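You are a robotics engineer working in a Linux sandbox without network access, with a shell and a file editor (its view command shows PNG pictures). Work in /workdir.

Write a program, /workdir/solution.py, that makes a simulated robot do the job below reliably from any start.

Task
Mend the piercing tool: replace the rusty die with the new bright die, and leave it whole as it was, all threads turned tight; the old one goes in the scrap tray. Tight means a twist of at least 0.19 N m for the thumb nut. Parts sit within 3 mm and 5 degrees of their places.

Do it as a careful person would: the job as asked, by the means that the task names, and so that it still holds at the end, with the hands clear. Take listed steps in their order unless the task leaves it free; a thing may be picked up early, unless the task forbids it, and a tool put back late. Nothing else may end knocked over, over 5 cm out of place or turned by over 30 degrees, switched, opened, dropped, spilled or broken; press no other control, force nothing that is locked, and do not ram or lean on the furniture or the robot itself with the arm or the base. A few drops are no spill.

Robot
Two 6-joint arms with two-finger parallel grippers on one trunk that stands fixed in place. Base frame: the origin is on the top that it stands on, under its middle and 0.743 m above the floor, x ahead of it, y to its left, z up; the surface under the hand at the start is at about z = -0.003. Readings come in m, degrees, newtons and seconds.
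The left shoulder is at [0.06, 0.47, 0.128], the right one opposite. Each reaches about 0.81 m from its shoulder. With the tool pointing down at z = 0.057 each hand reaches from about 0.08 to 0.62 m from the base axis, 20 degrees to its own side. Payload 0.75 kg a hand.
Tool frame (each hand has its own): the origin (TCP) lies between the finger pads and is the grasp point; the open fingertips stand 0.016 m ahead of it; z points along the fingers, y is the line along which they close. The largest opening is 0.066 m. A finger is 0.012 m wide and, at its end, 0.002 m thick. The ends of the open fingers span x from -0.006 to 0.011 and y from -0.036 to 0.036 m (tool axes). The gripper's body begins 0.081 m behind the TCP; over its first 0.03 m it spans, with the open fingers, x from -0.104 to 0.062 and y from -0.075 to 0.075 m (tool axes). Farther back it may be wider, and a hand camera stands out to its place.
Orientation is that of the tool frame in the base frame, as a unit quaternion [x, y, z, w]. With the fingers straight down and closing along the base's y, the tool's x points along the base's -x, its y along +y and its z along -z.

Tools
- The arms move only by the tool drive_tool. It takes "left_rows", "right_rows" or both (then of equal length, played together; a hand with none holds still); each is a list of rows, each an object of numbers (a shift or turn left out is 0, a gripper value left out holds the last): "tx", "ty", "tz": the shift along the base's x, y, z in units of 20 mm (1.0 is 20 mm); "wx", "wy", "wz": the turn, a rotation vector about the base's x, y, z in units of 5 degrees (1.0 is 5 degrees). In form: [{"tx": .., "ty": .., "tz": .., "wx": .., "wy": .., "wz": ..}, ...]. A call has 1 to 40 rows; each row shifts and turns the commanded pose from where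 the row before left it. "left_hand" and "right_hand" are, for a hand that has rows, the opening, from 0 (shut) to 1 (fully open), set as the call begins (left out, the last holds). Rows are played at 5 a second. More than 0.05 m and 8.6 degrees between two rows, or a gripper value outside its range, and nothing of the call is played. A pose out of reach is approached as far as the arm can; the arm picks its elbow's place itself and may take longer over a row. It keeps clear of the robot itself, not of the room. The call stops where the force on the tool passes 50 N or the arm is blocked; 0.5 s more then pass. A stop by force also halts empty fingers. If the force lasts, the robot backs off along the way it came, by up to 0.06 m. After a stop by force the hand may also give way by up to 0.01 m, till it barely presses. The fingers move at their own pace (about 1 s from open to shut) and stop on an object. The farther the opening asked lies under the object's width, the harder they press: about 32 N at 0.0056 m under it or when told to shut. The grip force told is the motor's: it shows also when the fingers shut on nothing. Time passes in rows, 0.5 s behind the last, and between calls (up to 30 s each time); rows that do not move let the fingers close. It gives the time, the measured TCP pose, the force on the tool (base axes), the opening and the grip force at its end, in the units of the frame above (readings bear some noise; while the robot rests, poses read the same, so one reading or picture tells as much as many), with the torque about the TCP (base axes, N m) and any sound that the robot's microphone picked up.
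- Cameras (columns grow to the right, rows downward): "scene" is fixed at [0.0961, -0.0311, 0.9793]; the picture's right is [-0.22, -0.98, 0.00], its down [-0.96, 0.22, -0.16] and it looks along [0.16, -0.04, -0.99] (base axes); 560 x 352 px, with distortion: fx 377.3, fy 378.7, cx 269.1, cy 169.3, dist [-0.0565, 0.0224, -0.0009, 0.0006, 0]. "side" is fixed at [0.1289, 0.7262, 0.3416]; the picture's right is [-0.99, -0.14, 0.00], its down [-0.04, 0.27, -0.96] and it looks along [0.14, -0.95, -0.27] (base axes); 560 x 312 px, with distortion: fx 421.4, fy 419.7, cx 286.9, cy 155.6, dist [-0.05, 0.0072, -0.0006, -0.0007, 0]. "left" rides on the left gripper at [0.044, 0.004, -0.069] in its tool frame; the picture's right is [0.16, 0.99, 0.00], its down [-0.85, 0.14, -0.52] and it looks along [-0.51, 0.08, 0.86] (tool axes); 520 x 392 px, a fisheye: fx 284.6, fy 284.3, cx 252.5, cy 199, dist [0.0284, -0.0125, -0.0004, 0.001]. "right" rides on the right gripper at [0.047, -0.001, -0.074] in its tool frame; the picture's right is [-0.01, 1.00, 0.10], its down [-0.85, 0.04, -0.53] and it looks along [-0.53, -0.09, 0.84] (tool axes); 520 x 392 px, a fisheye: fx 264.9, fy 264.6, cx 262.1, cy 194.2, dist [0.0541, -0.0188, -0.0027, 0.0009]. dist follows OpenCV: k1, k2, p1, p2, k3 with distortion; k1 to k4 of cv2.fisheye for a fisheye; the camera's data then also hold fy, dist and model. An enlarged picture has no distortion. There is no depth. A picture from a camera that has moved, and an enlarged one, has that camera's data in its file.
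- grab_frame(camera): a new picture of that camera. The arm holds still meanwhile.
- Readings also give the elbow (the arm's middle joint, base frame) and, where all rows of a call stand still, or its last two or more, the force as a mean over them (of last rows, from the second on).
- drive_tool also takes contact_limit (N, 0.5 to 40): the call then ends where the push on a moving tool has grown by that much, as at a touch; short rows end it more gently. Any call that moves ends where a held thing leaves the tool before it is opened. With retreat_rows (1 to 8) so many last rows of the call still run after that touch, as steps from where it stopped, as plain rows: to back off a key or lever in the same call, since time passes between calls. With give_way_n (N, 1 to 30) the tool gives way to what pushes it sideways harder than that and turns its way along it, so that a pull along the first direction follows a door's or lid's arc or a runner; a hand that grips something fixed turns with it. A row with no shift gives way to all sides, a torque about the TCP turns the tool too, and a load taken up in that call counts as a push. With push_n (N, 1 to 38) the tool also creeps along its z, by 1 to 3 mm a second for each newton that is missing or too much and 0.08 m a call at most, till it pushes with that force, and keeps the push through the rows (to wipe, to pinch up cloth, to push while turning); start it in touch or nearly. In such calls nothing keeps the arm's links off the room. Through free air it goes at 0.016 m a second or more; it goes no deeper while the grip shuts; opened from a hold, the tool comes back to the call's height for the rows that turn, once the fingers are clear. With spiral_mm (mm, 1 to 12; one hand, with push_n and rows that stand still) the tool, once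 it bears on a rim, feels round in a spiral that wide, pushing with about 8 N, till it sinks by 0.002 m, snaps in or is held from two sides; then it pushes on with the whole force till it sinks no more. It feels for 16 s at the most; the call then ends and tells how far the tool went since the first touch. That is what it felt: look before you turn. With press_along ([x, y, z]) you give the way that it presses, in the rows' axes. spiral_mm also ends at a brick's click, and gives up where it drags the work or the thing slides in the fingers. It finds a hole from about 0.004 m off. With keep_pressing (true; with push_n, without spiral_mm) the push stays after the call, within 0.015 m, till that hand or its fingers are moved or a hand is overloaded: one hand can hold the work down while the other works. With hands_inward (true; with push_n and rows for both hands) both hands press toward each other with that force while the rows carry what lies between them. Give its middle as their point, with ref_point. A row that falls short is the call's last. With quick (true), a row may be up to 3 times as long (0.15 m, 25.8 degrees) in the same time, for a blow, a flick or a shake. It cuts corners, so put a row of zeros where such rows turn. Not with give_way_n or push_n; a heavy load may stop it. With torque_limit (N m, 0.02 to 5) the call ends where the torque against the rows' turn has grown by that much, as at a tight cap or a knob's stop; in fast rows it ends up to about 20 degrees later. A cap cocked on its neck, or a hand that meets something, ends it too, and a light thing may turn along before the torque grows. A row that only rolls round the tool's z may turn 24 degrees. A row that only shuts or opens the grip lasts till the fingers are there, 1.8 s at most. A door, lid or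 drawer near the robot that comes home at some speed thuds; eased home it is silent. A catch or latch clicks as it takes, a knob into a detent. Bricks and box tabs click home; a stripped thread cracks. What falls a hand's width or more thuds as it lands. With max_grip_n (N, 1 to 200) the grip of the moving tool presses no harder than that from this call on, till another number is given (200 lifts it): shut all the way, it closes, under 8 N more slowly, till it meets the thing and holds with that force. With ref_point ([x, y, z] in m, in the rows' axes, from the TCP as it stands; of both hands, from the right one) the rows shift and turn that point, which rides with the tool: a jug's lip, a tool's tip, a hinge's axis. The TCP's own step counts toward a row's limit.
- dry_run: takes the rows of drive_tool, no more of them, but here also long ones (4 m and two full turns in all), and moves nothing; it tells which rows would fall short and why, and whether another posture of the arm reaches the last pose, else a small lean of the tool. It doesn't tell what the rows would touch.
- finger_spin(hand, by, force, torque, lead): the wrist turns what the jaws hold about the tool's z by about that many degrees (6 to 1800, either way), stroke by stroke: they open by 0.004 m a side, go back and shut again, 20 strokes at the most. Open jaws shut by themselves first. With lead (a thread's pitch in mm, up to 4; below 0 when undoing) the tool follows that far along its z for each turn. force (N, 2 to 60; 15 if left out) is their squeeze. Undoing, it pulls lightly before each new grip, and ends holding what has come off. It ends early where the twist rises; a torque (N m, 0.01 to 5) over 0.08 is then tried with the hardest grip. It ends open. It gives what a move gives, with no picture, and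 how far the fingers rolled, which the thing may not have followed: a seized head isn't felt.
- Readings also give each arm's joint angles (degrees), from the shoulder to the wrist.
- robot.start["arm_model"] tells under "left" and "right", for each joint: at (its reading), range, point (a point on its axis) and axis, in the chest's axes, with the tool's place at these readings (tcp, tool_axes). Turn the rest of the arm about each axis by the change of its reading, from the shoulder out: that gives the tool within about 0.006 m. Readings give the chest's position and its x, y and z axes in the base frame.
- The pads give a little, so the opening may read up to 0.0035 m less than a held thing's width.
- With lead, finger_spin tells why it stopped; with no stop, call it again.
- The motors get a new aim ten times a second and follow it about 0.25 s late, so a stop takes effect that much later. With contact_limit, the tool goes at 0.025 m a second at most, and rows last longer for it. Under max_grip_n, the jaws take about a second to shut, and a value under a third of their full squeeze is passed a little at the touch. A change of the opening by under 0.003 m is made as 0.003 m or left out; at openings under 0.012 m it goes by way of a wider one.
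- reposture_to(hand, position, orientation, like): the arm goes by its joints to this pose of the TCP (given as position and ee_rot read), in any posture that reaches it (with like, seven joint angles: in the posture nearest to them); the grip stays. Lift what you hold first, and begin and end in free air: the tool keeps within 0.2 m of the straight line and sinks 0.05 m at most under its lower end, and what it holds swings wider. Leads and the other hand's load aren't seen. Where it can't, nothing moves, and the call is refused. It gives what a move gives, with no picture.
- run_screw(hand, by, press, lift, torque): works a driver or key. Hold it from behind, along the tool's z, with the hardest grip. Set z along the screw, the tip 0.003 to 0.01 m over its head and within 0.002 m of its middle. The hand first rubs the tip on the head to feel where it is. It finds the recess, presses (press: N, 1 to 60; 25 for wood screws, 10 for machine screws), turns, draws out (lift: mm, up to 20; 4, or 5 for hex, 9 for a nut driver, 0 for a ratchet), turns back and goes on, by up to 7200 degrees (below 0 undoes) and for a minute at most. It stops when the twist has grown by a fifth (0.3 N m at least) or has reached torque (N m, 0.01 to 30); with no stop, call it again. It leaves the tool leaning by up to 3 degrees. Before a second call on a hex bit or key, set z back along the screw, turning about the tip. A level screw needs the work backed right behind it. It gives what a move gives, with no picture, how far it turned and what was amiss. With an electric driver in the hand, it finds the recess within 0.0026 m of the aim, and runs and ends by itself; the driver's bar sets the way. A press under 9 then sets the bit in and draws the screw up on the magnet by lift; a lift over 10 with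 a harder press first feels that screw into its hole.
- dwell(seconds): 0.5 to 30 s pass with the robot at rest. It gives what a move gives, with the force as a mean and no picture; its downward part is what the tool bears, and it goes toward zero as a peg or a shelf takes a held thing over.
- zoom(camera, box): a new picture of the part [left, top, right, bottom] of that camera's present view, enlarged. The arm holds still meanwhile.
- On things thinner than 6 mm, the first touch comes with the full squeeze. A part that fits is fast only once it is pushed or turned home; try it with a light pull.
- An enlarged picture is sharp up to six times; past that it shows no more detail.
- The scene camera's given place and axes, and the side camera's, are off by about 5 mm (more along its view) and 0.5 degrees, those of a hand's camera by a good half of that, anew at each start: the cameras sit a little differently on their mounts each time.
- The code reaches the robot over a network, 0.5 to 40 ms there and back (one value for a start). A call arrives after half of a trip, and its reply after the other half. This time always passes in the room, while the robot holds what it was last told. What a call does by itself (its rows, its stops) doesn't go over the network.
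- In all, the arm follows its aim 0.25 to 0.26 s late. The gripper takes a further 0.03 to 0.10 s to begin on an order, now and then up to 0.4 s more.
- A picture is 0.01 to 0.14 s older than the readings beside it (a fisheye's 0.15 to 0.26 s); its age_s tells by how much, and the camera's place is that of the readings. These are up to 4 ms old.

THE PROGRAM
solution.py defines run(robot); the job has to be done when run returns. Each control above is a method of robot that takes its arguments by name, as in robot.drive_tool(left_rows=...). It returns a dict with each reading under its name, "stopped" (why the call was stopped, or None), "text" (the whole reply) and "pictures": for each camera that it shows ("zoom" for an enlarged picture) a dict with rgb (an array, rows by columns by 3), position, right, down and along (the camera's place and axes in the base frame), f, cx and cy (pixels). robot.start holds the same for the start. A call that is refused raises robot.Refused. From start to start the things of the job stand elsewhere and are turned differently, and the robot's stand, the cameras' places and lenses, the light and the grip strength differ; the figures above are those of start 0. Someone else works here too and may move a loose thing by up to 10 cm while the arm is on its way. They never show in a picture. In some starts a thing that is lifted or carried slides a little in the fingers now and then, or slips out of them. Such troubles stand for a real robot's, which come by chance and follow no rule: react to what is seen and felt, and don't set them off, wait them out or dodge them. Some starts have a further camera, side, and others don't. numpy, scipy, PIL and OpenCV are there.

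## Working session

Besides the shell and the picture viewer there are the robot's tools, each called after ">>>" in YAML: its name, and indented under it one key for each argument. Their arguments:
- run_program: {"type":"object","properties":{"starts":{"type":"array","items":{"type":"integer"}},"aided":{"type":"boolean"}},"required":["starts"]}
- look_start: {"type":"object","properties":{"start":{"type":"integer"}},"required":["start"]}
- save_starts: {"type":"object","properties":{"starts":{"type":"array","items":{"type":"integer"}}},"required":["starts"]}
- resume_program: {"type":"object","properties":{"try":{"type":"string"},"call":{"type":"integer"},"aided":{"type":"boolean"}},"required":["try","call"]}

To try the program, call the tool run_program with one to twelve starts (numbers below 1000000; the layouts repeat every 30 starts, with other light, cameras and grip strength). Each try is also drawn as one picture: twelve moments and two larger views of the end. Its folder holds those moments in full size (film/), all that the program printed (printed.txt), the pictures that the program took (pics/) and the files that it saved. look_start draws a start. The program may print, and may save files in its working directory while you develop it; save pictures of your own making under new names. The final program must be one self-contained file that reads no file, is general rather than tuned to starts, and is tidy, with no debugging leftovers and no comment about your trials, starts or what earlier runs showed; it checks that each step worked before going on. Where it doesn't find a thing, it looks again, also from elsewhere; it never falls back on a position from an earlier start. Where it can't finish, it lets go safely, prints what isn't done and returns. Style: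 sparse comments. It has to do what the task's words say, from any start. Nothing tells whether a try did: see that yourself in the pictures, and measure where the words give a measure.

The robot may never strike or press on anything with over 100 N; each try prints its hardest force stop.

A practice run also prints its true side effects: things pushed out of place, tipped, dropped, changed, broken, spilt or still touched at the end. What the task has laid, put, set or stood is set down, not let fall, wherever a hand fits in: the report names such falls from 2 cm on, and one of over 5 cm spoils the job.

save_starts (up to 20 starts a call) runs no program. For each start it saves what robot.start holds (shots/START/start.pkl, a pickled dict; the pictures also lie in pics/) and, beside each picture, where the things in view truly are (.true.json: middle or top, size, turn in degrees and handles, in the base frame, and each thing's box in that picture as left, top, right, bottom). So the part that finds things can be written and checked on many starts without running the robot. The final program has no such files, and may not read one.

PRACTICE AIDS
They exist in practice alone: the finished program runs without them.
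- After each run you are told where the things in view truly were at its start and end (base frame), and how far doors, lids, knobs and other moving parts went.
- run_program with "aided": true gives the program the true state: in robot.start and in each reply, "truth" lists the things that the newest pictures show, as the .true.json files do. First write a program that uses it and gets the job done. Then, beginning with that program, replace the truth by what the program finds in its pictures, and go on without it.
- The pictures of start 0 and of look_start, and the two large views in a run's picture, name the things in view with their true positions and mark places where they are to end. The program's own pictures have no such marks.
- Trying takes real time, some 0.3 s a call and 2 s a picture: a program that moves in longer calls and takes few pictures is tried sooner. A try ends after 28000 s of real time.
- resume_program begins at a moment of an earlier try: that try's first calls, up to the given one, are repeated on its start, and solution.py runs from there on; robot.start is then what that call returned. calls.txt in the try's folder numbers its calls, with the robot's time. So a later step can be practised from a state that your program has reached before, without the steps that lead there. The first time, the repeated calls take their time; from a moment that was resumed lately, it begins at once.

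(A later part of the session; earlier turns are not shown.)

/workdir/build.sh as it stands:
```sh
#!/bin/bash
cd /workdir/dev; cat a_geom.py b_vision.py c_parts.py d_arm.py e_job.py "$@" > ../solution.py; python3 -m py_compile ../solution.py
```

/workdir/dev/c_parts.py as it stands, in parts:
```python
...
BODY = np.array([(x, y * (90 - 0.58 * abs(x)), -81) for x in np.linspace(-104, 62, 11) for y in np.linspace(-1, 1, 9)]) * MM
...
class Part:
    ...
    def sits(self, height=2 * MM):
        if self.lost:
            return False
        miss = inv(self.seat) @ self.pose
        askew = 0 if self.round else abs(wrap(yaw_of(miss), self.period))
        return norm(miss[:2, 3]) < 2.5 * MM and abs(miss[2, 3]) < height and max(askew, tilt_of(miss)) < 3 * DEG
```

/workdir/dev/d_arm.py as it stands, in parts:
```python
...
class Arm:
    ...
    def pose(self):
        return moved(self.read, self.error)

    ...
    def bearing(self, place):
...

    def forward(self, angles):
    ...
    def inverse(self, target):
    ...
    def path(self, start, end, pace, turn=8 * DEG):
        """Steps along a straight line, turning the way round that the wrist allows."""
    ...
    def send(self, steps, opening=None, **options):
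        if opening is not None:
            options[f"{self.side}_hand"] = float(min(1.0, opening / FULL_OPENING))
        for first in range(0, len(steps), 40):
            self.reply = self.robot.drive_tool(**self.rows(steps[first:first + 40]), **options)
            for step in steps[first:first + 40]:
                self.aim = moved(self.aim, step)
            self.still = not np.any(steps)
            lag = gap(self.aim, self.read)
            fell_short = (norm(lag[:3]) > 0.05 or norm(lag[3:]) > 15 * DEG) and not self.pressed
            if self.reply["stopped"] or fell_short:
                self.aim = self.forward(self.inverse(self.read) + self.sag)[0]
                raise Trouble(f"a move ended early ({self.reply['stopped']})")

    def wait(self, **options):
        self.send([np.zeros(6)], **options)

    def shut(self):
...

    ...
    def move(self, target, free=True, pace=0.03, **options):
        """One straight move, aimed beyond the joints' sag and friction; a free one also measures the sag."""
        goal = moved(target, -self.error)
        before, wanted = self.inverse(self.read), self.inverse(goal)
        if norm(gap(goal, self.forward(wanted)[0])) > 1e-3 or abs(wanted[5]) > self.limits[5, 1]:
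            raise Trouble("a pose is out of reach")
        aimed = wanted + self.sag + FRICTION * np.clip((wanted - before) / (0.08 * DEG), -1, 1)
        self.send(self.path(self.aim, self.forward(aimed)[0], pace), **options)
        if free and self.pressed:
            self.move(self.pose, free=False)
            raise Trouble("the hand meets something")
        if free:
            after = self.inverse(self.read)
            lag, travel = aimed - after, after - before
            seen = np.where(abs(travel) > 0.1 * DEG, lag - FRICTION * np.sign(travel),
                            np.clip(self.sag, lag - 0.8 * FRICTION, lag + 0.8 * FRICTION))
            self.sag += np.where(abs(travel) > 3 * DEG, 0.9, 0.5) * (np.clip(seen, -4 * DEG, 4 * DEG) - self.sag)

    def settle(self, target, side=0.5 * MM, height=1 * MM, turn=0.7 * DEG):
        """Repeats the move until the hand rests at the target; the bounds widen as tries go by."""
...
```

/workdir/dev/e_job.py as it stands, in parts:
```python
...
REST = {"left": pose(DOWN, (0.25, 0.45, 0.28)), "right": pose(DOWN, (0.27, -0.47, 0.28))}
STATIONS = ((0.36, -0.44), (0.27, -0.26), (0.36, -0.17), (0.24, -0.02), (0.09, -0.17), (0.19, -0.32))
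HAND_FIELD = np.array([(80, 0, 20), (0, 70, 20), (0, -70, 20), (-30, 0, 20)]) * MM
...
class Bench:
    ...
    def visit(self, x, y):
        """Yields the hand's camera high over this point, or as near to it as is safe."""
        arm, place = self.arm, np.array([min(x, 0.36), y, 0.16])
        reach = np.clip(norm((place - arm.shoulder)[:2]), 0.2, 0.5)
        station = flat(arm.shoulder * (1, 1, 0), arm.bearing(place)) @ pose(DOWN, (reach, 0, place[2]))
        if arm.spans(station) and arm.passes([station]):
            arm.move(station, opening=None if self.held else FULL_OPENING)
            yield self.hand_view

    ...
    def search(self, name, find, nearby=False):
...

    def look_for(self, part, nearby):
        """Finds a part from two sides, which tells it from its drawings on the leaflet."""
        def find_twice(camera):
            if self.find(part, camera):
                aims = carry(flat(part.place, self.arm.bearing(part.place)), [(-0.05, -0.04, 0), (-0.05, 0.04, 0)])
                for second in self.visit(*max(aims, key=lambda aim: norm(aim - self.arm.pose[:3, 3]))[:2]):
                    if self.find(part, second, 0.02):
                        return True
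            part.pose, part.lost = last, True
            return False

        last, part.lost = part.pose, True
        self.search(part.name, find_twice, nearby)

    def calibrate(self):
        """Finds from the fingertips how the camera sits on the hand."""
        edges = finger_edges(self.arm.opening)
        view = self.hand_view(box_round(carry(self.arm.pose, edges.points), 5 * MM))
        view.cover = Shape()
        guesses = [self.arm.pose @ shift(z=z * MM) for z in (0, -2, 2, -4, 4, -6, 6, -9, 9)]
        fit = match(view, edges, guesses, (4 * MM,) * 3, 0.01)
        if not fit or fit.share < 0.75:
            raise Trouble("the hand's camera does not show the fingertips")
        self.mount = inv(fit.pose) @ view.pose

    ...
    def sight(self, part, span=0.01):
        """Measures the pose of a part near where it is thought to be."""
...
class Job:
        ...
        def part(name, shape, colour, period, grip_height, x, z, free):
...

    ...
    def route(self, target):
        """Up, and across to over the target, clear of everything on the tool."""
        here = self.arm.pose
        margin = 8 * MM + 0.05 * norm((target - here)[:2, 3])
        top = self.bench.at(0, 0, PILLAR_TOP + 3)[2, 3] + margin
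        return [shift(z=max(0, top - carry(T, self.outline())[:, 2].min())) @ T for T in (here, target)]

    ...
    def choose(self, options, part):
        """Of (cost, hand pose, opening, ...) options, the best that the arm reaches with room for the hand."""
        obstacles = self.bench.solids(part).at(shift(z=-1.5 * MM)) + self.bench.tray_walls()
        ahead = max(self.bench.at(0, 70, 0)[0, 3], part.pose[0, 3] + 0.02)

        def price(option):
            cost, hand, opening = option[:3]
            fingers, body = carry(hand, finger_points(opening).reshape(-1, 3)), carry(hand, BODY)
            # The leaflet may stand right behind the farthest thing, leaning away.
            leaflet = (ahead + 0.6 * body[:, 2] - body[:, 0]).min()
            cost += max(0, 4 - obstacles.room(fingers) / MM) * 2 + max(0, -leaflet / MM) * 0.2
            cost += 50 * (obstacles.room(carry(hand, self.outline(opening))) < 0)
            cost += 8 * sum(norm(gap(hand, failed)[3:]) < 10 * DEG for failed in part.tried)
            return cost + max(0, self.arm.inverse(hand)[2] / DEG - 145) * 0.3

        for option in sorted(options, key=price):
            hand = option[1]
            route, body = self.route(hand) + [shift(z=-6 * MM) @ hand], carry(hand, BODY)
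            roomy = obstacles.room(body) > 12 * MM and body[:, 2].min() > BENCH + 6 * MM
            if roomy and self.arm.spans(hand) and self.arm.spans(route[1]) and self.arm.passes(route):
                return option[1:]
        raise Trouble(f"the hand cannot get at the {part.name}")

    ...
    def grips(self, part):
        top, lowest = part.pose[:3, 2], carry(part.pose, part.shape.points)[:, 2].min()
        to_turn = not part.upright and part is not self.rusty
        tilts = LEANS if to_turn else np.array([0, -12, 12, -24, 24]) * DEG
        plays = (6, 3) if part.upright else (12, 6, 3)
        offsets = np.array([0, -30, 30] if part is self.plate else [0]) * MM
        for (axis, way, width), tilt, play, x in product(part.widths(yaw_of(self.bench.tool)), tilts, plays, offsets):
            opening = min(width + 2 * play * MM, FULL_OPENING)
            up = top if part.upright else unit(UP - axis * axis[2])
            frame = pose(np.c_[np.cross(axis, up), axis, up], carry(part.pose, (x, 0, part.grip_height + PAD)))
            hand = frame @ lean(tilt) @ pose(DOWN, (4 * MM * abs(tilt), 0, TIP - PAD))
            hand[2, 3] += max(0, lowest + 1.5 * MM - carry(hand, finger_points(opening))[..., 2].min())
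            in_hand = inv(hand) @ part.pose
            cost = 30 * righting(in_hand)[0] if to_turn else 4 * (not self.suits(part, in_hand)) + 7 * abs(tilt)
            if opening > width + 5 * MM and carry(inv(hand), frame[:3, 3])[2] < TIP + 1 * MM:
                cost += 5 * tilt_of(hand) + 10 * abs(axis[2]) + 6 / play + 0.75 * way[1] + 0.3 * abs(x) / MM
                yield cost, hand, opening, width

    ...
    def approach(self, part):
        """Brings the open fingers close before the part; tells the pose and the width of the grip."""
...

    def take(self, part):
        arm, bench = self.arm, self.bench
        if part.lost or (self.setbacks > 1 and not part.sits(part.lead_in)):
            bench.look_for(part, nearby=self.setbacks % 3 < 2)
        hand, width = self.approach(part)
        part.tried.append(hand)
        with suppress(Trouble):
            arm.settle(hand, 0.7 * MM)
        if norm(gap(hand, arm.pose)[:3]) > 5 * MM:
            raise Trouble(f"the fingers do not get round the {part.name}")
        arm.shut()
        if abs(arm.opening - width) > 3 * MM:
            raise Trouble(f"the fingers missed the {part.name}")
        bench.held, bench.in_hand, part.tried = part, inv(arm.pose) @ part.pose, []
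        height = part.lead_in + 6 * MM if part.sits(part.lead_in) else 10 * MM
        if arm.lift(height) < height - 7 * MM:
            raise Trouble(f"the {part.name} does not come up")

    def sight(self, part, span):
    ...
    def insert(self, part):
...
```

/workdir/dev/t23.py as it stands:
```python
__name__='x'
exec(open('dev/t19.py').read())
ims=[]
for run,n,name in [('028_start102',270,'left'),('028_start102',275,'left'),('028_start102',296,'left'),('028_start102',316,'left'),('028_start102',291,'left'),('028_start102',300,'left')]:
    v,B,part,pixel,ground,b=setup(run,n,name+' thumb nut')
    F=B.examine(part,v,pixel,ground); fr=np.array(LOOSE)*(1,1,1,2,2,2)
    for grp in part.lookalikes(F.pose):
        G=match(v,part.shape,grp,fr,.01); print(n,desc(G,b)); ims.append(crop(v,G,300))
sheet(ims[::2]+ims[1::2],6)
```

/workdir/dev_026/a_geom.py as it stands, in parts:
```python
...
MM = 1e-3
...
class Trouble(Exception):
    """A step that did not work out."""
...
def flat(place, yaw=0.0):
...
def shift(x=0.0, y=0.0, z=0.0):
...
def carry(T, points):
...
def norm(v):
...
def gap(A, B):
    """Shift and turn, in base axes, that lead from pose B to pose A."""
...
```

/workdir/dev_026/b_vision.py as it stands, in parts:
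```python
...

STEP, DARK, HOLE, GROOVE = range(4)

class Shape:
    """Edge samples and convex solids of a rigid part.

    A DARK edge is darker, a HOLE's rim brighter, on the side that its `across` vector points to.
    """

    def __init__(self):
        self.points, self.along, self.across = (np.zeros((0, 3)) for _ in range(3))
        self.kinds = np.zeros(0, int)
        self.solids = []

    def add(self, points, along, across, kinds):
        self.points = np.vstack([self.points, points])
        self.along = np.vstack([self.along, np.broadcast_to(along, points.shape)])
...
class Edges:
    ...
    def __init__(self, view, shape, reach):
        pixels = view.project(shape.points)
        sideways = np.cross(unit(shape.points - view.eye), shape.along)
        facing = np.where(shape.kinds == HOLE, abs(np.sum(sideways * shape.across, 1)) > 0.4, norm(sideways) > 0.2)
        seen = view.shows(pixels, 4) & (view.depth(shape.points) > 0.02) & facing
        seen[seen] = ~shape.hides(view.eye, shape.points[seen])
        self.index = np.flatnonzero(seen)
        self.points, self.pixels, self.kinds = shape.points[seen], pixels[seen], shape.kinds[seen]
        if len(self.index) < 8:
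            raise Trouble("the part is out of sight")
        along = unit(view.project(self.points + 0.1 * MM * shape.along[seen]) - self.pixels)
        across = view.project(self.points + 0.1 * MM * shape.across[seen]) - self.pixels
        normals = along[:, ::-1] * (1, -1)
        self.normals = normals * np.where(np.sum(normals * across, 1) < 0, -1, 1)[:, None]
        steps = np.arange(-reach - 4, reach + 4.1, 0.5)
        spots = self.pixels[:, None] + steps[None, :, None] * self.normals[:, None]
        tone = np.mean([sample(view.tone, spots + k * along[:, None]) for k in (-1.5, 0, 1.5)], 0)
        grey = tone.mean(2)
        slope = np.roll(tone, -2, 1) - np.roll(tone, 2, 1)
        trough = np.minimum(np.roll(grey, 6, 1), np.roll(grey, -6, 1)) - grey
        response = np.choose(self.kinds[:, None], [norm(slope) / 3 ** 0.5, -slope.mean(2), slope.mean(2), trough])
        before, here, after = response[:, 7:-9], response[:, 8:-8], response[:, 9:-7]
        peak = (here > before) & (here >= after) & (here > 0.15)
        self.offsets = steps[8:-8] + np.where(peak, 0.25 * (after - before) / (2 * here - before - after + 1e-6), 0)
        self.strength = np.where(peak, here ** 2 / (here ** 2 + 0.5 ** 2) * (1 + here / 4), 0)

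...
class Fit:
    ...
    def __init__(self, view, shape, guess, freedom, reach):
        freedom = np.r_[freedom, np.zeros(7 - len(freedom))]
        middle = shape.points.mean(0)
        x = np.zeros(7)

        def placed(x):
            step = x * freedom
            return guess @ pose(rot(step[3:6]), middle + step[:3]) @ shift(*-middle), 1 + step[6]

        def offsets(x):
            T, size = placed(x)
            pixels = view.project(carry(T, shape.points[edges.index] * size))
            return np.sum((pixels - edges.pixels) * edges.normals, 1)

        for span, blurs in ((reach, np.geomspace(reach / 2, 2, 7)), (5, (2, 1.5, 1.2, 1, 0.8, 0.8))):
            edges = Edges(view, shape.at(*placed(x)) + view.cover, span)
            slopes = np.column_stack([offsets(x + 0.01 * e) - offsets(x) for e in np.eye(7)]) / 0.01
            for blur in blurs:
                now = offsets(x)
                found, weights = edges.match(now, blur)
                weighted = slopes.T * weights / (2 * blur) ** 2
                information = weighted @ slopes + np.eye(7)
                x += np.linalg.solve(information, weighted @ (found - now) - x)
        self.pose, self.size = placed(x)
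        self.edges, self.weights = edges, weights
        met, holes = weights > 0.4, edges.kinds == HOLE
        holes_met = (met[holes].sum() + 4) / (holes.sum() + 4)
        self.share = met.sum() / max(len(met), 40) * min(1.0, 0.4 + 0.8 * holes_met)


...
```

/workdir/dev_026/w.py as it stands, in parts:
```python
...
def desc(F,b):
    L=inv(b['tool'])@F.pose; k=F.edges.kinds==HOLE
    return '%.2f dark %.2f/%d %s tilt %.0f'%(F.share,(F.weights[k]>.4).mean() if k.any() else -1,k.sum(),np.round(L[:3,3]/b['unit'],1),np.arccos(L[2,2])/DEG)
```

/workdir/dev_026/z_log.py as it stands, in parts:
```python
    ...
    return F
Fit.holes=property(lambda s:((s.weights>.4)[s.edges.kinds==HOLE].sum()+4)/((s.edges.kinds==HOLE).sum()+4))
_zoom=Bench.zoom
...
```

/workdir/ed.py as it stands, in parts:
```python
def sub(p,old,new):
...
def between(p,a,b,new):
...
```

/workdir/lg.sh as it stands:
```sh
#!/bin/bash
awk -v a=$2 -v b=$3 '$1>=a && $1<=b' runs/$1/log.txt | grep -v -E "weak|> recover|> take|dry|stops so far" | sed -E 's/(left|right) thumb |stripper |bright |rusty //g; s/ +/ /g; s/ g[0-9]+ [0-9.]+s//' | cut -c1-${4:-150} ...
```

View /workdir/m1.png

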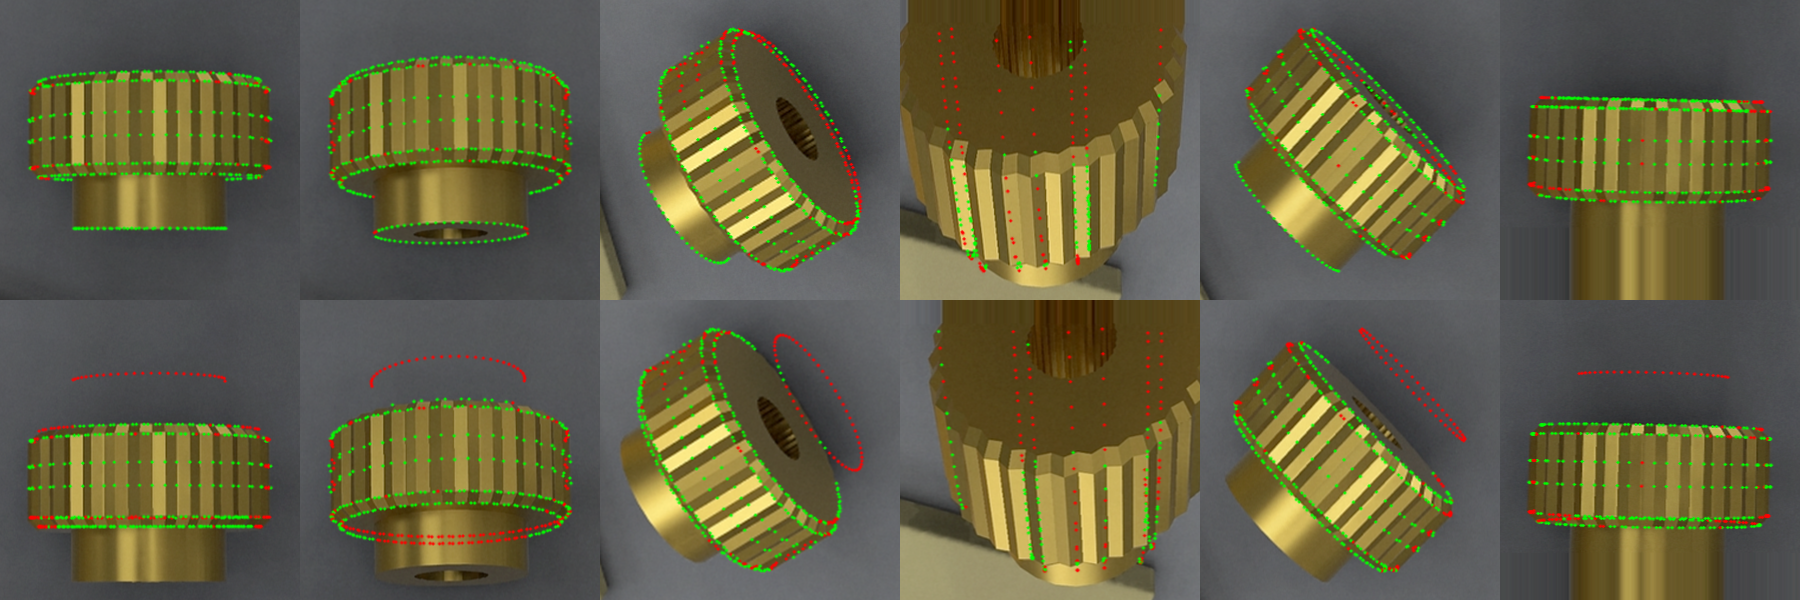

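```bash
cd /workdir && cat > /tmp/e6.py <<'EOF'
import sys; sys.path.insert(0,'/workdir')
from ed import *
sub('b_vision.py',"STEP, DARK, HOLE, GROOVE = range(4)","STEP, DARK, GROOVE, HOLE, COLLAR = range(5)")
sub('b_vision.py','''on the side that its `across` vector points to.
''','''on the side that its `across` vector points to.
    A fit counts for little without its HOLE and COLLAR edges.
''')
sub('b_vision.py','''        response = np.choose(self.kinds[:, None], [norm(slope) / 3 ** 0.5, -slope.mean(2), slope.mean(2), trough])
''','''        change = norm(slope) / 3 ** 0.5
        response = np.choose(self.kinds[:, None], [change, -slope.mean(2), trough, slope.mean(2), change])
''')
sub('b_vision.py','''        met, holes = weights > 0.4, edges.kinds == HOLE
        holes_met = (met[holes].sum() + 4) / (holes.sum() + 4)
        self.share = met.sum() / max(len(met), 40) * min(1.0, 0.4 + 0.8 * holes_met)
''','''        met, marks = weights > 0.4, np.isin(edges.kinds, (HOLE, COLLAR))
        marks_met = (met[marks].sum() + 4) / (marks.sum() + 4)
        self.share = met.sum() / max(len(met), 40) * min(1.0, 0.4 + 0.8 * marks_met)
''')
sub('z_log.py',"s.edges.kinds==HOLE].sum()+4)/((s.edges.kinds==HOLE)","s.edges.kinds>=HOLE].sum()+4)/((s.edges.kinds>=HOLE)")
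between('d_arm.py','            if self.reply["stopped"] or fell_short:','    def wait','''            ended_early = self.reply["stopped"] or fell_short
            if ended_early or "out of reach" in self.reply["text"]:
                self.aim = self.forward(self.inverse(self.read) + self.sag)[0]
            if ended_early:
                raise Trouble(f"a move ended early ({self.reply['stopped'] or 'out of reach'})")

''')
sub('d_arm.py',"lag, travel = aimed - after, after - before","lag, travel = self.inverse(self.aim) - after, after - before")
between('e_job.py','    def look_for(self','    def calibrate','''    def look_for(self, part, nearby):
        def find(camera):
            if not (self.find(part, camera) and (part.place[0] < LEAFLET_FREE or self.confirms(part))):
                part.pose, part.lost = last, True
            return not part.lost

        last, part.lost = part.pose, True
        self.search(part.name, find, nearby)

    def confirms(self, part):
        """Looks from a second side, from which a drawing on the leaflet would seem to lie elsewhere."""
        place = part.place
        aims = carry(flat(place, self.arm.bearing(place)), [(-0.05, -0.04, 0), (-0.05, 0.04, 0)])
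        x, y, _ = max(aims, key=lambda aim: norm(aim - self.arm.pose[:3, 3]))
        return any(self.visit(x, y)) and self.sight(part, 0.02) and norm((part.place - place)[:2]) < 0.02

''')
sub('e_job.py',"min(x, 0.36)","min(x, LEAFLET_FREE)")
sub('e_job.py',"STATIONS = ((","LEAFLET_FREE = 0.36\nSTATIONS = ((")
sub('e_job.py','''        here = self.arm.pose
        margin =''','''        here = self.arm.pose
        if not self.bench.held:
            target = shift(*-0.05 * target[:2, 2]) @ target
        margin =''')
sub('e_job.py','''            route, body = self.route(hand) + [shift(z=-6 * MM) @ hand], carry(hand, BODY)
''','''            route, body = self.route(hand) + [hand @ shift(z=-0.04), shift(z=-6 * MM) @ hand], carry(hand, BODY)
''')
sub('e_job.py',"+ 10 * abs(axis[2]) +","+ 40 * abs(axis[2]) +")
between('e_job.py','    def take(self, part):','        bench.held, bench.in_hand, part.tried =','''    def grip(self, part):
        arm = self.arm
        hand, width = self.approach(part)
        with suppress(Trouble):
            arm.settle(hand, 0.7 * MM)
        if norm(gap(hand, arm.pose)[:3]) > 5 * MM:
            raise Trouble(f"the fingers do not get round the {part.name}")
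        arm.shut()
        if abs(arm.opening - width) > 3 * MM:
            raise Trouble(f"the fingers missed the {part.name}")

    def take(self, part):
        arm, bench = self.arm, self.bench
        if part.lost or (self.setbacks > 1 and not part.sits(part.lead_in)):
            bench.look_for(part, nearby=self.setbacks % 3 < 2)
        try:
            self.grip(part)
        except Trouble:
            if self.setbacks:
                part.tried.append(arm.pose)
            raise
''')
EOF
python3 /tmp/e6.py && sed -i 's/k=F.edges.kinds==HOLE/k=F.edges.kinds>=HOLE/' dev/w.py && python3 dev/t23.py; grep "find bright die True" runs/028_start94/log.txt | awk '{print $1,$7,$8,$11,$12,$13,$14,$15,$16,$17,$18}' | head -24; ./lg.sh 028_start105 385 440;  ./lg.sh 028_start104 95 109; ./lg.sh 028_start103 795 809; ./lg.sh 028_start105 850 865
```

```text
270 0.84 dark -1.00/0 [165.7 -64.7   6.6] tilt 90
270 0.64 dark -1.00/0 [173.7 -84.8   6.5] tilt 92
275 0.82 dark -1.00/0 [166.5 -63.9   5.2] tilt 91
275 0.58 dark -1.00/0 [174.3 -83.7   5. ] tilt 89
296 0.68 dark -1.00/0 [163.5 -78.8   9.9] tilt 88
296 0.69 dark -1.00/0 [171.6 -98.    9.5] tilt 91
316 0.51 dark -1.00/0 [ 177.2 -104.    14.1] tilt 90
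316 0.48 dark -1.00/0 [194.8 -97.1  16. ] tilt 92
291 0.75 dark -1.00/0 [164.4 -71.3  10.3] tilt 90
291 0.68 dark -1.00/0 [172.7 -90.9  10.2] tilt 90
300 0.75 dark -1.00/0 [166.1 -63.1   7.3] tilt 89
300 0.71 dark -1.00/0 [173.9 -82.7   7.3] tilt 90
7 0.96/237 h1.00 [ -35.6 -128.8 -2.4] yaw -89.9 tilt 1.6
626 0.89/225 h1.00 [ -48.9 -154.7 0.4] yaw -107.6 tilt 2.0
654 0.64/151 h1.00 [-25.6 -97.8 25.7] yaw -122.1 tilt 90.0 
705 0.62/175 h1.00 [-25.9 -98.3 26.1] yaw -121.9 tilt 89.2 
710 0.81/226 h1.00 [-24.7 -96.1 25.1] yaw -121.9 tilt 90.1 
726 0.60/144 h1.00 [-24.9 -92.3 21.6] yaw -40.9 tilt 101.9 
744 0.84/104 h1.00 [111.3 9.2 38.1] yaw -0.4 tilt 80.6 
758 0.94/110 h1.00 [ 62.1 213.9 36.8] yaw 174.4 tilt 115.6
786 0.73/84 h1.00 [-131.4 -9.7 24.1] yaw -44.6 tilt 153.5 
799 0.79/82 h1.00 [ -13.4 -107.6 29.5] yaw -26.7 tilt 84.8
807 0.60/144 h1.00 [-24.9 -92.3 21.5] yaw -40.8 tilt 101.9 
823 0.61/102 h1.00 [89.5 12.6 43.9] yaw 176.8 tilt 110.8 
837 0.64/105 h1.00 [50. 64.7 41.1] yaw 97.2 tilt 89.5 
867 0.74/106 h1.00 [-124.7 -7.9 8.1] yaw -45.7 tilt 25.8 
879 0.80/107 h1.00 [ -0.9 -48.1 53.9] yaw -162.0 tilt 84.5
901 0.62/102 h1.00 [89.6 12.4 44.1] yaw 177.1 tilt 111.7 
906 0.66/151 h1.00 [110.1 -4.1 32. ] yaw 178.3 tilt 69.3
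912 0.62/53 h1.00 [87.4 1.9 33.3] yaw 178.6 tilt 116.5 
931 0.60/144 h1.00 [-24.9 -92.3 21.5] yaw -40.8 tilt 101.9 
947 0.79/78 h1.00 [108.7 8.6 38.5] yaw -0.5 tilt 75.8 
953 0.67/134 h1.00 [110.3 -14.3 33.3] yaw -94.4 tilt 69.0 
963 0.72/120 h1.00 [86.4 17.3 33.1] yaw -75.2 tilt 93.6 
981 0.81/104 h1.00 [92.1 7.8 33.9] yaw 179.1 tilt 110.2 
1006 0.66/102 h1.00 [90.4 10.9 48.5] yaw 178.0 tilt 111.1 
 388 540 find nut False 0.44/433 h1.00 [ 82.7 -121.7 21. ] yaw -1.9 tilt 91.2
 392 548 find nut True 0.82/427 h1.00 [ 85.5 -141.7 17.9] yaw -0.4 tilt 89.6
 396 568 find nut False 0.82/427 h1.00 [ 85.5 -141.7 17.9] yaw -0.4 tilt 89.6
 400 571 find nut False 0.82/427 h1.00 [ 82.6 -115.9 24.4] yaw -0.2 tilt 99.3
 405 574 find nut True 0.73/278 h1.00 [ 106.6 -124.5 21.1] yaw -2.6 tilt 88.5
 410 582 find nut False 0.51/414 h1.00 [ 106.6 -124.5 21.1] yaw -2.6 tilt 88.5
 415 591 find nut False 0.46/287 h0.75 [ 82.6 -115.9 24.4] yaw -0.2 tilt 99.3
 419 603 find nut False 0.46/287 h0.75 [ 82.6 -115.9 24.4] yaw -0.2 tilt 99.3
 424 606 find nut True 0.87/263 h1.00 [ 74.9 -122.9 17.5] yaw -2.9 tilt 93.6
 429 613 find nut False 0.34/432 h1.00 [ 74.9 -122.9 17.5] yaw -2.9 tilt 93.6
 434 621 find nut True 0.73/439 h1.00 [ 85.8 -120.2 23.8] yaw -1.7 tilt 91.5
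 439 629 find nut False 0.51/417 h1.00 [ 85.8 -120.2 23.8] yaw -1.7 tilt 91.5
 439 629 !! TROUBLE in take nut : the nut is nowhere to be seen | hand [ 102.1 -179.4 155. ] yaw 150.4 tilt 179.3 w 0.0659

 97 125 find nut True 0.86/459 h1.00 [ 1.1 132.5 0.2] yaw -35.0 tilt 0.4
 98 125 choose nut [ 1. 132.5 20.1] yaw -150.0 tilt 179.6 open 39
 101 138 sight nut True 0.89/450 h1.00 [ 2.1 133.2 -0.2] yaw -35.0 tilt 0.7
 103 142 settle 2 [-0.43 -0.01 -0.8 -0.05 -0.07 -0.13]
 105 142 sight nut True 0.86/446 h1.00 [ 1.8 133.2 -0.7] yaw -35.0 tilt 0.7
 108 146 !! TROUBLE in settle : the hand meets something | hand [ -0.6 135.8 33.6] yaw -150.1 tilt 178.4 w 0.0388
 108 146 !! TROUBLE in take nut : the fingers do not get round the nut | hand [ -0.6 135.8 33.6] yaw -150.1 tilt 178.4 w 0.0388

 799 1264 find die True 0.81/214 h1.00 [ 77.2 -123.6 18. ] yaw 17.9 tilt 89.4
 800 1264 choose die [ 86.6 -107.5 27.7] yaw 60.1 tilt 160.0 open 54
 803 1274 sight die True 0.73/163 h1.00 [ 78.9 -122.8 17.8] yaw -8.9 tilt 88.6
 805 1278 settle 2 [ 1.19 0.7 -0.28 0.1 -0.52 -0.26]
 807 1279 sight die True 0.78/114 h1.00 [ 79.5 -122.6 17.5] yaw 3.1 tilt 88.8
 808 1279 !! TEXT stopped in row 3 (right hand): the force on the tool changed by as much as was asked; the commanded pose now lies on the row's line,
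 808 1281 !! TROUBLE in settle : a move ended early (stopped in row 3 (right hand): the force on the tool changed by as much as was asked; the command
 808 1281 !! TROUBLE in take die : the fingers do not get round the die | hand [ 90.6 -101.3 46.4] yaw 60.1 tilt 160.1 w 0.0541

 850 1142 find die True 0.88/243 h1.00 [17.3 29.9 23.6] yaw 41.4 tilt 0.2
 851 1142 choose die [17.3 29.8 47.8] yaw -138.6 tilt 179.8 open 47
 854 1154 locate 0.79/268 h1.00 [ -2.18 -14.25 5.4 2.89 3.57 -6.02]
 855 1154 sight die True 0.91/191 h1.00 [15.5 27.9 23.2] yaw 42.3 tilt 0.2
 857 1157 settle 2 [ 0.7 -0.74 0.59 -0.24 0.04 0.04]
 859 1158 sight die True 0.92/191 h1.00 [15.2 27.7 23.1] yaw 42.6 tilt 0.1
 864 1162 !! TROUBLE in settle : the hand meets something | hand [14.4 29.7 53.9] yaw -137.5 tilt 178.9 w 0.0461
 864 1162 !! TROUBLE in take die : the fingers do not get round the die | hand [14.4 29.7 53.9] yaw -137.5 tilt 178.9 w 0.0461
```

```bash
cd /workdir && ls && wc -l dev/*.py && cat build.sh && grep -n "COLLAR" dev/*.py
```

```text
__pycache__
build.sh
dev
dev_020
dev_023
dev_024
dev_026
ed.py
fr.py
lg.sh
log.txt
m1.png
m2.png
mont.py
moves.txt
mv.py
pics
rep.py
rep2.py
runs
shots
solution.py
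start0
summ.py
    88 dev/a_geom.py
   314 dev/b_vision.py
    36 dev/ba.py
   187 dev/c_parts.py
   210 dev/d_arm.py
    13 dev/dbg.py
   765 dev/e_job.py
    19 dev/t10.py
    13 dev/t11.py
    13 dev/t12.py
    12 dev/t13.py
     8 dev/t14.py
    19 dev/t15.py
     8 dev/t16.py
    21 dev/t17.py
     9 dev/t18.py
    47 dev/t19.py
    12 dev/t20.py
     4 dev/t21.py
     7 dev/t22.py
     9 dev/t23.py
    29 dev/t5.py
    40 dev/t6.py
    14 dev/t7.py
    18 dev/t8.py
    29 dev/t9.py
    22 dev/w.py
    15 dev/z_drop.py
   102 dev/z_log.py
  2083 total
#!/bin/bash
cd /workdir/dev; cat a_geom.py b_vision.py c_parts.py d_arm.py e_job.py "$@" > ../solution.py; python3 -m py_compile ../solution.py
dev/b_vision.py:118:STEP, DARK, GROOVE, HOLE, COLLAR = range(5)
dev/b_vision.py:125:    A fit counts for little without its HOLE and COLLAR edges.
dev/b_vision.py:272:        met, marks = weights > 0.4, np.isin(edges.kinds, (HOLE, COLLAR))
```

```bash
cd /workdir && cat dev/a_geom.py dev/b_vision.py
```

```text
"""Mend the piercing tool: swap its rusty die for the bright one and rebuild it."""
from contextlib import suppress
from itertools import combinations, product

import cv2
import numpy as np
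from scipy.spatial import ConvexHull
from scipy.spatial.transform import Rotation

MM = 1e-3
DEG = np.pi / 180
UP = np.array([0.0, 0.0, 1.0])
DOWN = np.diag([-1.0, 1.0, -1.0])


class Trouble(Exception):
    """A step that did not work out."""


# ---------------------------------------------------------------- geometry

def rot(vector):
    return Rotation.from_rotvec(vector).as_matrix()


def rotvec(matrix):
    return Rotation.from_matrix(matrix[:3, :3]).as_rotvec()


def pose(turn=None, place=(0, 0, 0)):
    T = np.eye(4)
    T[:3, :3] = np.eye(3) if turn is None else turn[:3, :3]
    T[:3, 3] = place
    return T


def flat(place, yaw=0.0):
    return pose(rot(UP * yaw), place)


def shift(x=0.0, y=0.0, z=0.0):
    return pose(place=(x, y, z))


def spin(angle):
    return pose(rot(UP * angle))


def lean(angle):
    return pose(rot((0, angle, 0)))


def inv(T):
    return pose(T[:3, :3].T, -T[:3, :3].T @ T[:3, 3])


def carry(T, points):
    return np.asarray(points) @ T[:3, :3].T + T[:3, 3]


def yaw_of(T):
    return np.arctan2(-T[0, 1], T[1, 1])


def tilt_of(T):
    return np.arccos(min(1.0, abs(T[2, 2])))


def wrap(angle, period=2 * np.pi):
    return (angle + period / 2) % period - period / 2


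def norm(v):
    return np.linalg.norm(v, axis=-1)


def unit(v):
    return v / (norm(v)[..., None] + 1e-12)


def gap(A, B):
    """Shift and turn, in base axes, that lead from pose B to pose A."""
    return np.r_[A[:3, 3] - B[:3, 3], rotvec(A[:3, :3] @ B[:3, :3].T)]


def moved(T, step):
    return pose(rot(step[3:6]) @ T[:3, :3], T[:3, 3] + step[:3])


# ---------------------------------------------------------------- pictures

class View:
    """A picture with its lens and the camera's pose."""

    def __init__(self, data):
        self.rgb = np.asarray(data["rgb"])
        self.height, self.width = self.rgb.shape[:2]
        axes = np.column_stack([data["right"], data["down"], data["along"]])
        self.pose = pose(rot(rotvec(axes)), data["position"])
        self.focal = np.array([data["f"], data.get("fy", data["f"])], float)
        self.centre = np.array([data["cx"], data["cy"]], float)
        self.model, self.dist = data.get("model"), data.get("dist")
        self.tone = cv2.GaussianBlur(np.sqrt(self.rgb.astype(np.float32) + 4), (0, 0), 0.7)
        self.cover = Shape()
        self.maps = {}

    @property
    def eye(self):
        return self.pose[:3, 3]

    def depth(self, points):
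        return (points - self.eye) @ self.pose[:3, 2]

    def project(self, points):
        local = (points - self.eye) @ self.pose[:3, :3]
        plane = local[..., :2] / np.maximum(local[..., 2:], 1e-4)
        r = norm(plane)[..., None] + 1e-9
        if self.model == "fisheye":
            t = np.arctan(r)
            plane = plane * t / r * (1 + sum(k * t ** (2 * i + 2) for i, k in enumerate(self.dist)))
        elif self.dist is not None:
            r = np.minimum(r, 1.3)
            plane = plane * (1 + self.dist[0] * r ** 2 + self.dist[1] * r ** 4)
        return plane * self.focal + self.centre

    def rays(self, pixels):
        plane = (np.asarray(pixels, float) - self.centre) / self.focal
        return unit(np.concatenate([plane, np.ones_like(plane[..., :1])], -1)) @ self.pose[:3, :3].T

    def on_level(self, pixels, z):
        rays = self.rays(pixels)
        return self.eye + rays * ((z - self.eye[2]) / np.minimum(rays[..., 2:], -1e-3))

    def shows(self, pixels, margin=2):
        return np.all((pixels > margin) & (pixels < np.array([self.width, self.height]) - 1 - margin), -1)

    def edge_maps(self, cell):
        """Edge strength in eight directions, on a coarse grid."""
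        if cell not in self.maps:
            dx, dy = (cv2.Sobel(self.tone, -1, *order, scale=0.25) for order in ((1, 0), (0, 1)))
            doubled = ((dx + 1j * dy) ** 2).mean(2)
            strength, angle = abs(doubled) / (abs(doubled) + 0.6 ** 2), np.angle(doubled)
            maps = []
            for k in range(8):
                layer = (strength * np.maximum(np.cos(angle - k * np.pi / 4), 0) ** 3).astype(np.float32)
                layer = cv2.dilate(layer, np.ones((cell | 1, cell | 1)))[::cell, ::cell]
                maps.append(np.pad(0.5 * (layer + cv2.dilate(layer, np.ones((3, 3)))), 1))
            self.maps[cell] = np.array(maps)
        return self.maps[cell]

    def colours(self, points):
        return sample(self.rgb.astype(np.float32), self.project(points))

    def patches(self, colour, z):
        """Convex outlines, on the level z, of the areas that have this colour."""
        smooth = cv2.GaussianBlur(self.rgb.astype(np.float32), (0, 0), 0.8)
        hue, saturation, value = cv2.split(cv2.cvtColor(smooth, cv2.COLOR_RGB2HSV))
        if colour == "bright":
            window = int(np.clip(0.1 * self.focal[0] / (self.eye[2] - z), 15, 201)) | 1
            ground = cv2.medianBlur(value.astype(np.uint8), window)
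            masks = [(saturation < 0.35) & (value > ratio * ground) for ratio in (1.22, 1.1, 1.45)]
        else:
            middle, spread, floors = HUES[colour]
            masks = [(abs(wrap(hue - middle, 360)) < spread) & (saturation > least) & (value > 25) for least in floors]
        patches = []
        for mask in masks:
            mask = cv2.morphologyEx(mask.astype(np.uint8), cv2.MORPH_OPEN, np.ones((3, 3)))
            contours = cv2.findContours(mask, cv2.RETR_LIST, cv2.CHAIN_APPROX_SIMPLE)[0]
            outer = [Patch(self.on_level(c[:, 0], z)) for c in contours if cv2.contourArea(c, True) < -12]
            patches += [new for new in outer if not any(new.resembles(old) for old in patches)]
        return patches


HUES = {"red": (358, 12, (0.45,)), "rust": (20, 9, (0.38, 0.25)), "brass": (51, 19, (0.28, 0.16, 0.45)),
        "blue": (220, 20, (0.45, 0.3))}


class Patch:
    def __init__(self, points):
        contour = (points[:, :2] / MM).astype(np.float32)
        self.outline = cv2.convexHull(contour)[:, 0]
        centre, sides, angle = cv2.minAreaRect(self.outline)
        self.fill = cv2.contourArea(contour) / (sides[0] * sides[1] + 1)
        self.pose = flat(np.r_[centre, 0] * MM + UP * points[0, 2], angle * DEG)
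        self.centre, self.sides = self.pose[:3, 3], np.array(sides) * MM

    def resembles(self, other):
        return norm(self.centre - other.centre) + abs(self.sides.sum() - other.sides.sum()) / 4 < 6 * MM

    def innermost(self):
        grid = carry(self.pose, np.array(list(product(range(-30, 31, 5), range(-30, 31, 5), [0]))) * MM)
        return max(grid, key=lambda point: self.inset(point) - 0.2 * norm(point - self.centre))

    def inset(self, point):
        return cv2.pointPolygonTest(self.outline, (float(point[0] / MM), float(point[1] / MM)), True) * MM


def sample(image, pixels):
    grid = np.clip(pixels, -1e4, 1e4).astype(np.float32).reshape(len(pixels), -1, 2)
    values = cv2.remap(image, grid, None, cv2.INTER_LINEAR, borderMode=cv2.BORDER_REPLICATE)
    return values.reshape(pixels.shape[:-1] + image.shape[2:])


# ---------------------------------------------------------------- part models

STEP, DARK, GROOVE, HOLE, COLLAR = range(5)


class Shape:
    """Edge samples and convex solids of a rigid part.

    A DARK edge is darker, a HOLE's rim brighter, on the side that its `across` vector points to.
    A fit counts for little without its HOLE and COLLAR edges.
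    """

    def __init__(self):
        self.points, self.along, self.across = (np.zeros((0, 3)) for _ in range(3))
        self.kinds = np.zeros(0, int)
        self.solids = []

    def add(self, points, along, across, kinds):
        self.points = np.vstack([self.points, points])
        self.along = np.vstack([self.along, np.broadcast_to(along, points.shape)])
        self.across = np.vstack([self.across, np.broadcast_to(across, points.shape)])
        self.kinds = np.r_[self.kinds, np.broadcast_to(kinds, len(points))]

    def line(self, a, b, kind=STEP, pitch=2.0):
        a, b = np.array(a, float), np.array(b, float)
        count = max(2, int(norm(b - a) / pitch))
        steps = np.linspace(0, 1, count + 2)[1:-1, None]
        self.add(a + steps * (b - a), unit(b - a), np.cross(unit(b - a), UP), kind)

    def outline(self, corners, z, kind=STEP, pitch=2.0):
        for a, b in zip(corners, np.roll(corners, -1, 0)):
            self.line((*a, z), (*b, z), kind, pitch)

    def ring(self, centre, radius, kind=STEP, count=20):
        out = np.c_[circle((0, 0), 1, count), np.zeros(count)]
        self.add(np.array(centre) + radius * out, np.cross(UP, out), out, kind)

    def prism(self, corners, low, high):
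        sides = unit(np.roll(corners, -1, 0) - corners)
        normals = np.c_[sides[:, 1], -sides[:, 0], np.zeros(len(sides))]
        offsets = np.sum(normals[:, :2] * corners, 1)
        self.solids.append((np.vstack([normals, UP, -UP]), np.r_[offsets, high, -low]))

    def at(self, T, scale=1.0):
        out, R = Shape(), T[:3, :3]
        out.add(carry(T, self.points * scale), self.along @ R.T, self.across @ R.T, self.kinds)
        out.solids = [(n @ R.T, d * scale + n @ R.T @ T[:3, 3]) for n, d in self.solids]
        return out

    def bulk(self):
        out = Shape()
        out.solids = self.solids
        return out

    def __add__(self, other):
        out = self.at(np.eye(4))
        out.add(other.points, other.along, other.across, other.kinds)
        out.solids = self.solids + other.solids
        return out

    def hides(self, eye, points):
        rays = unit(eye - points)
        hidden = np.zeros(len(points), bool)
        for normals, offsets in self.solids:
            room = offsets - 0.15 * MM - points @ normals.T
            rate = rays @ normals.T
            reach = room / np.where(abs(rate) < 1e-9, 1e-9, rate)
            enter = np.where(rate <= -1e-9, reach, 0).max(1)
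            leave = np.where(rate > -1e-9, reach, np.inf).min(1)
            hidden |= np.maximum(enter, 0) < np.minimum(leave, norm(eye - points))
        return hidden

    def room(self, points):
        """Roughly the least distance between the points and the solids."""
        return min(((points @ normals.T - offsets).max(1).min() for normals, offsets in self.solids), default=1.0)


def circle(centre, radius, count=12):
    angles = np.arange(count) * 2 * np.pi / count
    return np.array(centre) + radius * np.c_[np.cos(angles), np.sin(angles)]


def rectangle(x0, x1, y0, y1):
    return np.array([(x0, y0), (x1, y0), (x1, y1), (x0, y1)], float)


# ---------------------------------------------------------------- fitting models to pictures

class Edges:
    """The edges that a picture shows across each visible sample of a shape."""

    def __init__(self, view, shape, reach):
        pixels = view.project(shape.points)
        sideways = np.cross(unit(shape.points - view.eye), shape.along)
        facing = np.where(shape.kinds == HOLE, abs(np.sum(sideways * shape.across, 1)) > 0.4, norm(sideways) > 0.2)
        seen = view.shows(pixels, 4) & (view.depth(shape.points) > 0.02) & facing
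        seen[seen] = ~shape.hides(view.eye, shape.points[seen])
        self.index = np.flatnonzero(seen)
        self.points, self.pixels, self.kinds = shape.points[seen], pixels[seen], shape.kinds[seen]
        if len(self.index) < 8:
            raise Trouble("the part is out of sight")
        along = unit(view.project(self.points + 0.1 * MM * shape.along[seen]) - self.pixels)
        across = view.project(self.points + 0.1 * MM * shape.across[seen]) - self.pixels
        normals = along[:, ::-1] * (1, -1)
        self.normals = normals * np.where(np.sum(normals * across, 1) < 0, -1, 1)[:, None]
        steps = np.arange(-reach - 4, reach + 4.1, 0.5)
        spots = self.pixels[:, None] + steps[None, :, None] * self.normals[:, None]
        tone = np.mean([sample(view.tone, spots + k * along[:, None]) for k in (-1.5, 0, 1.5)], 0)
        grey = tone.mean(2)
        slope = np.roll(tone, -2, 1) - np.roll(tone, 2, 1)
        trough = np.minimum(np.roll(grey, 6, 1), np.roll(grey, -6, 1)) - grey
        change = norm(slope) / 3 ** 0.5
        response = np.choose(self.kinds[:, None], [change, -slope.mean(2), trough, slope.mean(2), change])
        before, here, after = response[:, 7:-9], response[:, 8:-8], response[:, 9:-7]
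        peak = (here > before) & (here >= after) & (here > 0.15)
        self.offsets = steps[8:-8] + np.where(peak, 0.25 * (after - before) / (2 * here - before - after + 1e-6), 0)
        self.strength = np.where(peak, here ** 2 / (here ** 2 + 0.5 ** 2) * (1 + here / 4), 0)

    def match(self, expected, blur):
        """Soft choice of an edge near each expected offset, and its weight."""
        weights = self.strength * np.exp(-0.5 * ((self.offsets - expected[:, None]) / blur) ** 2)
        total = weights.sum(1)
        return (weights * self.offsets).sum(1) / (total + 1e-9), total / (total + 0.3)


class Fit:
    """Moves a shape from a guessed pose until its edges lie on those of the picture.

    `freedom` holds the expected errors: three shifts and turns in the shape's axes, and the size.
    """

    def __init__(self, view, shape, guess, freedom, reach):
        freedom = np.r_[freedom, np.zeros(7 - len(freedom))]
        middle = shape.points.mean(0)
        x = np.zeros(7)

        def placed(x):
            step = x * freedom
            return guess @ pose(rot(step[3:6]), middle + step[:3]) @ shift(*-middle), 1 + step[6]

        def offsets(x):
            T, size = placed(x)
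            pixels = view.project(carry(T, shape.points[edges.index] * size))
            return np.sum((pixels - edges.pixels) * edges.normals, 1)

        for span, blurs in ((reach, np.geomspace(reach / 2, 2, 7)), (5, (2, 1.5, 1.2, 1, 0.8, 0.8))):
            edges = Edges(view, shape.at(*placed(x)) + view.cover, span)
            slopes = np.column_stack([offsets(x + 0.01 * e) - offsets(x) for e in np.eye(7)]) / 0.01
            for blur in blurs:
                now = offsets(x)
                found, weights = edges.match(now, blur)
                weighted = slopes.T * weights / (2 * blur) ** 2
                information = weighted @ slopes + np.eye(7)
                x += np.linalg.solve(information, weighted @ (found - now) - x)
        self.pose, self.size = placed(x)
        self.edges, self.weights = edges, weights
        met, marks = weights > 0.4, np.isin(edges.kinds, (HOLE, COLLAR))
        marks_met = (met[marks].sum() + 4) / (marks.sum() + 4)
        self.share = met.sum() / max(len(met), 40) * min(1.0, 0.4 + 0.8 * marks_met)


def slide(view, shape, guess, span):
    """Shifts a guess on its level, by `span` at most, to where most of its edges meet edges."""
    edges = Edges(view, shape.at(guess) + view.cover, 0)
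    cell = int(np.clip(np.ptp(edges.pixels, axis=0).max() / 60, 2, 7))
    maps = view.edge_maps(cell)
    middle = edges.points.mean(0)
    cells = min(40, int(span * view.focal[0] / view.depth(middle) / cell) + 1)
    steps = np.arange(-cells, cells + 1)
    columns, rows = np.round(edges.pixels / cell).astype(int).T[:, :, None] + 1 + steps
    layers = np.round(np.arctan2(*edges.normals.T[::-1]) * 8 / np.pi).astype(int) % 8
    scores = maps[layers[:, None, None], rows.clip(0, maps.shape[1] - 1)[:, None],
                  columns.clip(0, maps.shape[2] - 1)[:, :, None]].mean(0)
    best = steps[list(np.unravel_index(scores.argmax(), scores.shape))] * cell
    place = view.on_level(view.project(middle) + best, middle[2])
    return scores.max(), shift(*place - middle) @ guess, 3 * cell


def match(view, shape, guesses, freedom, span):
    """The best fit of a shape near any of the guessed poses, or None if it is out of sight."""
    guesses, slid, fits = list(guesses), [], []
    for guess in guesses:
        with suppress(Trouble):
            slid.append(slide(view, shape, guess, span))
    for _, guess, reach in [(0, guesses[0], 10)] + sorted(slid, key=lambda s: -s[0])[:8 + len(slid) // 40]:
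        with suppress(Trouble):
            fits.append(Fit(view, shape, guess, freedom, reach))
    return max(fits, key=lambda fit: fit.share + fit.weights.mean(), default=None)


def best_fit(fits, enough):
    """Goes through ever wider searches until one fits well enough; a later one has to be clearly better."""
    best = None
    for fit in filter(None, fits):
        if best is None or fit.share > best.share + 0.03:
            best = fit
        if best.share > enough:
            break
    return best
```

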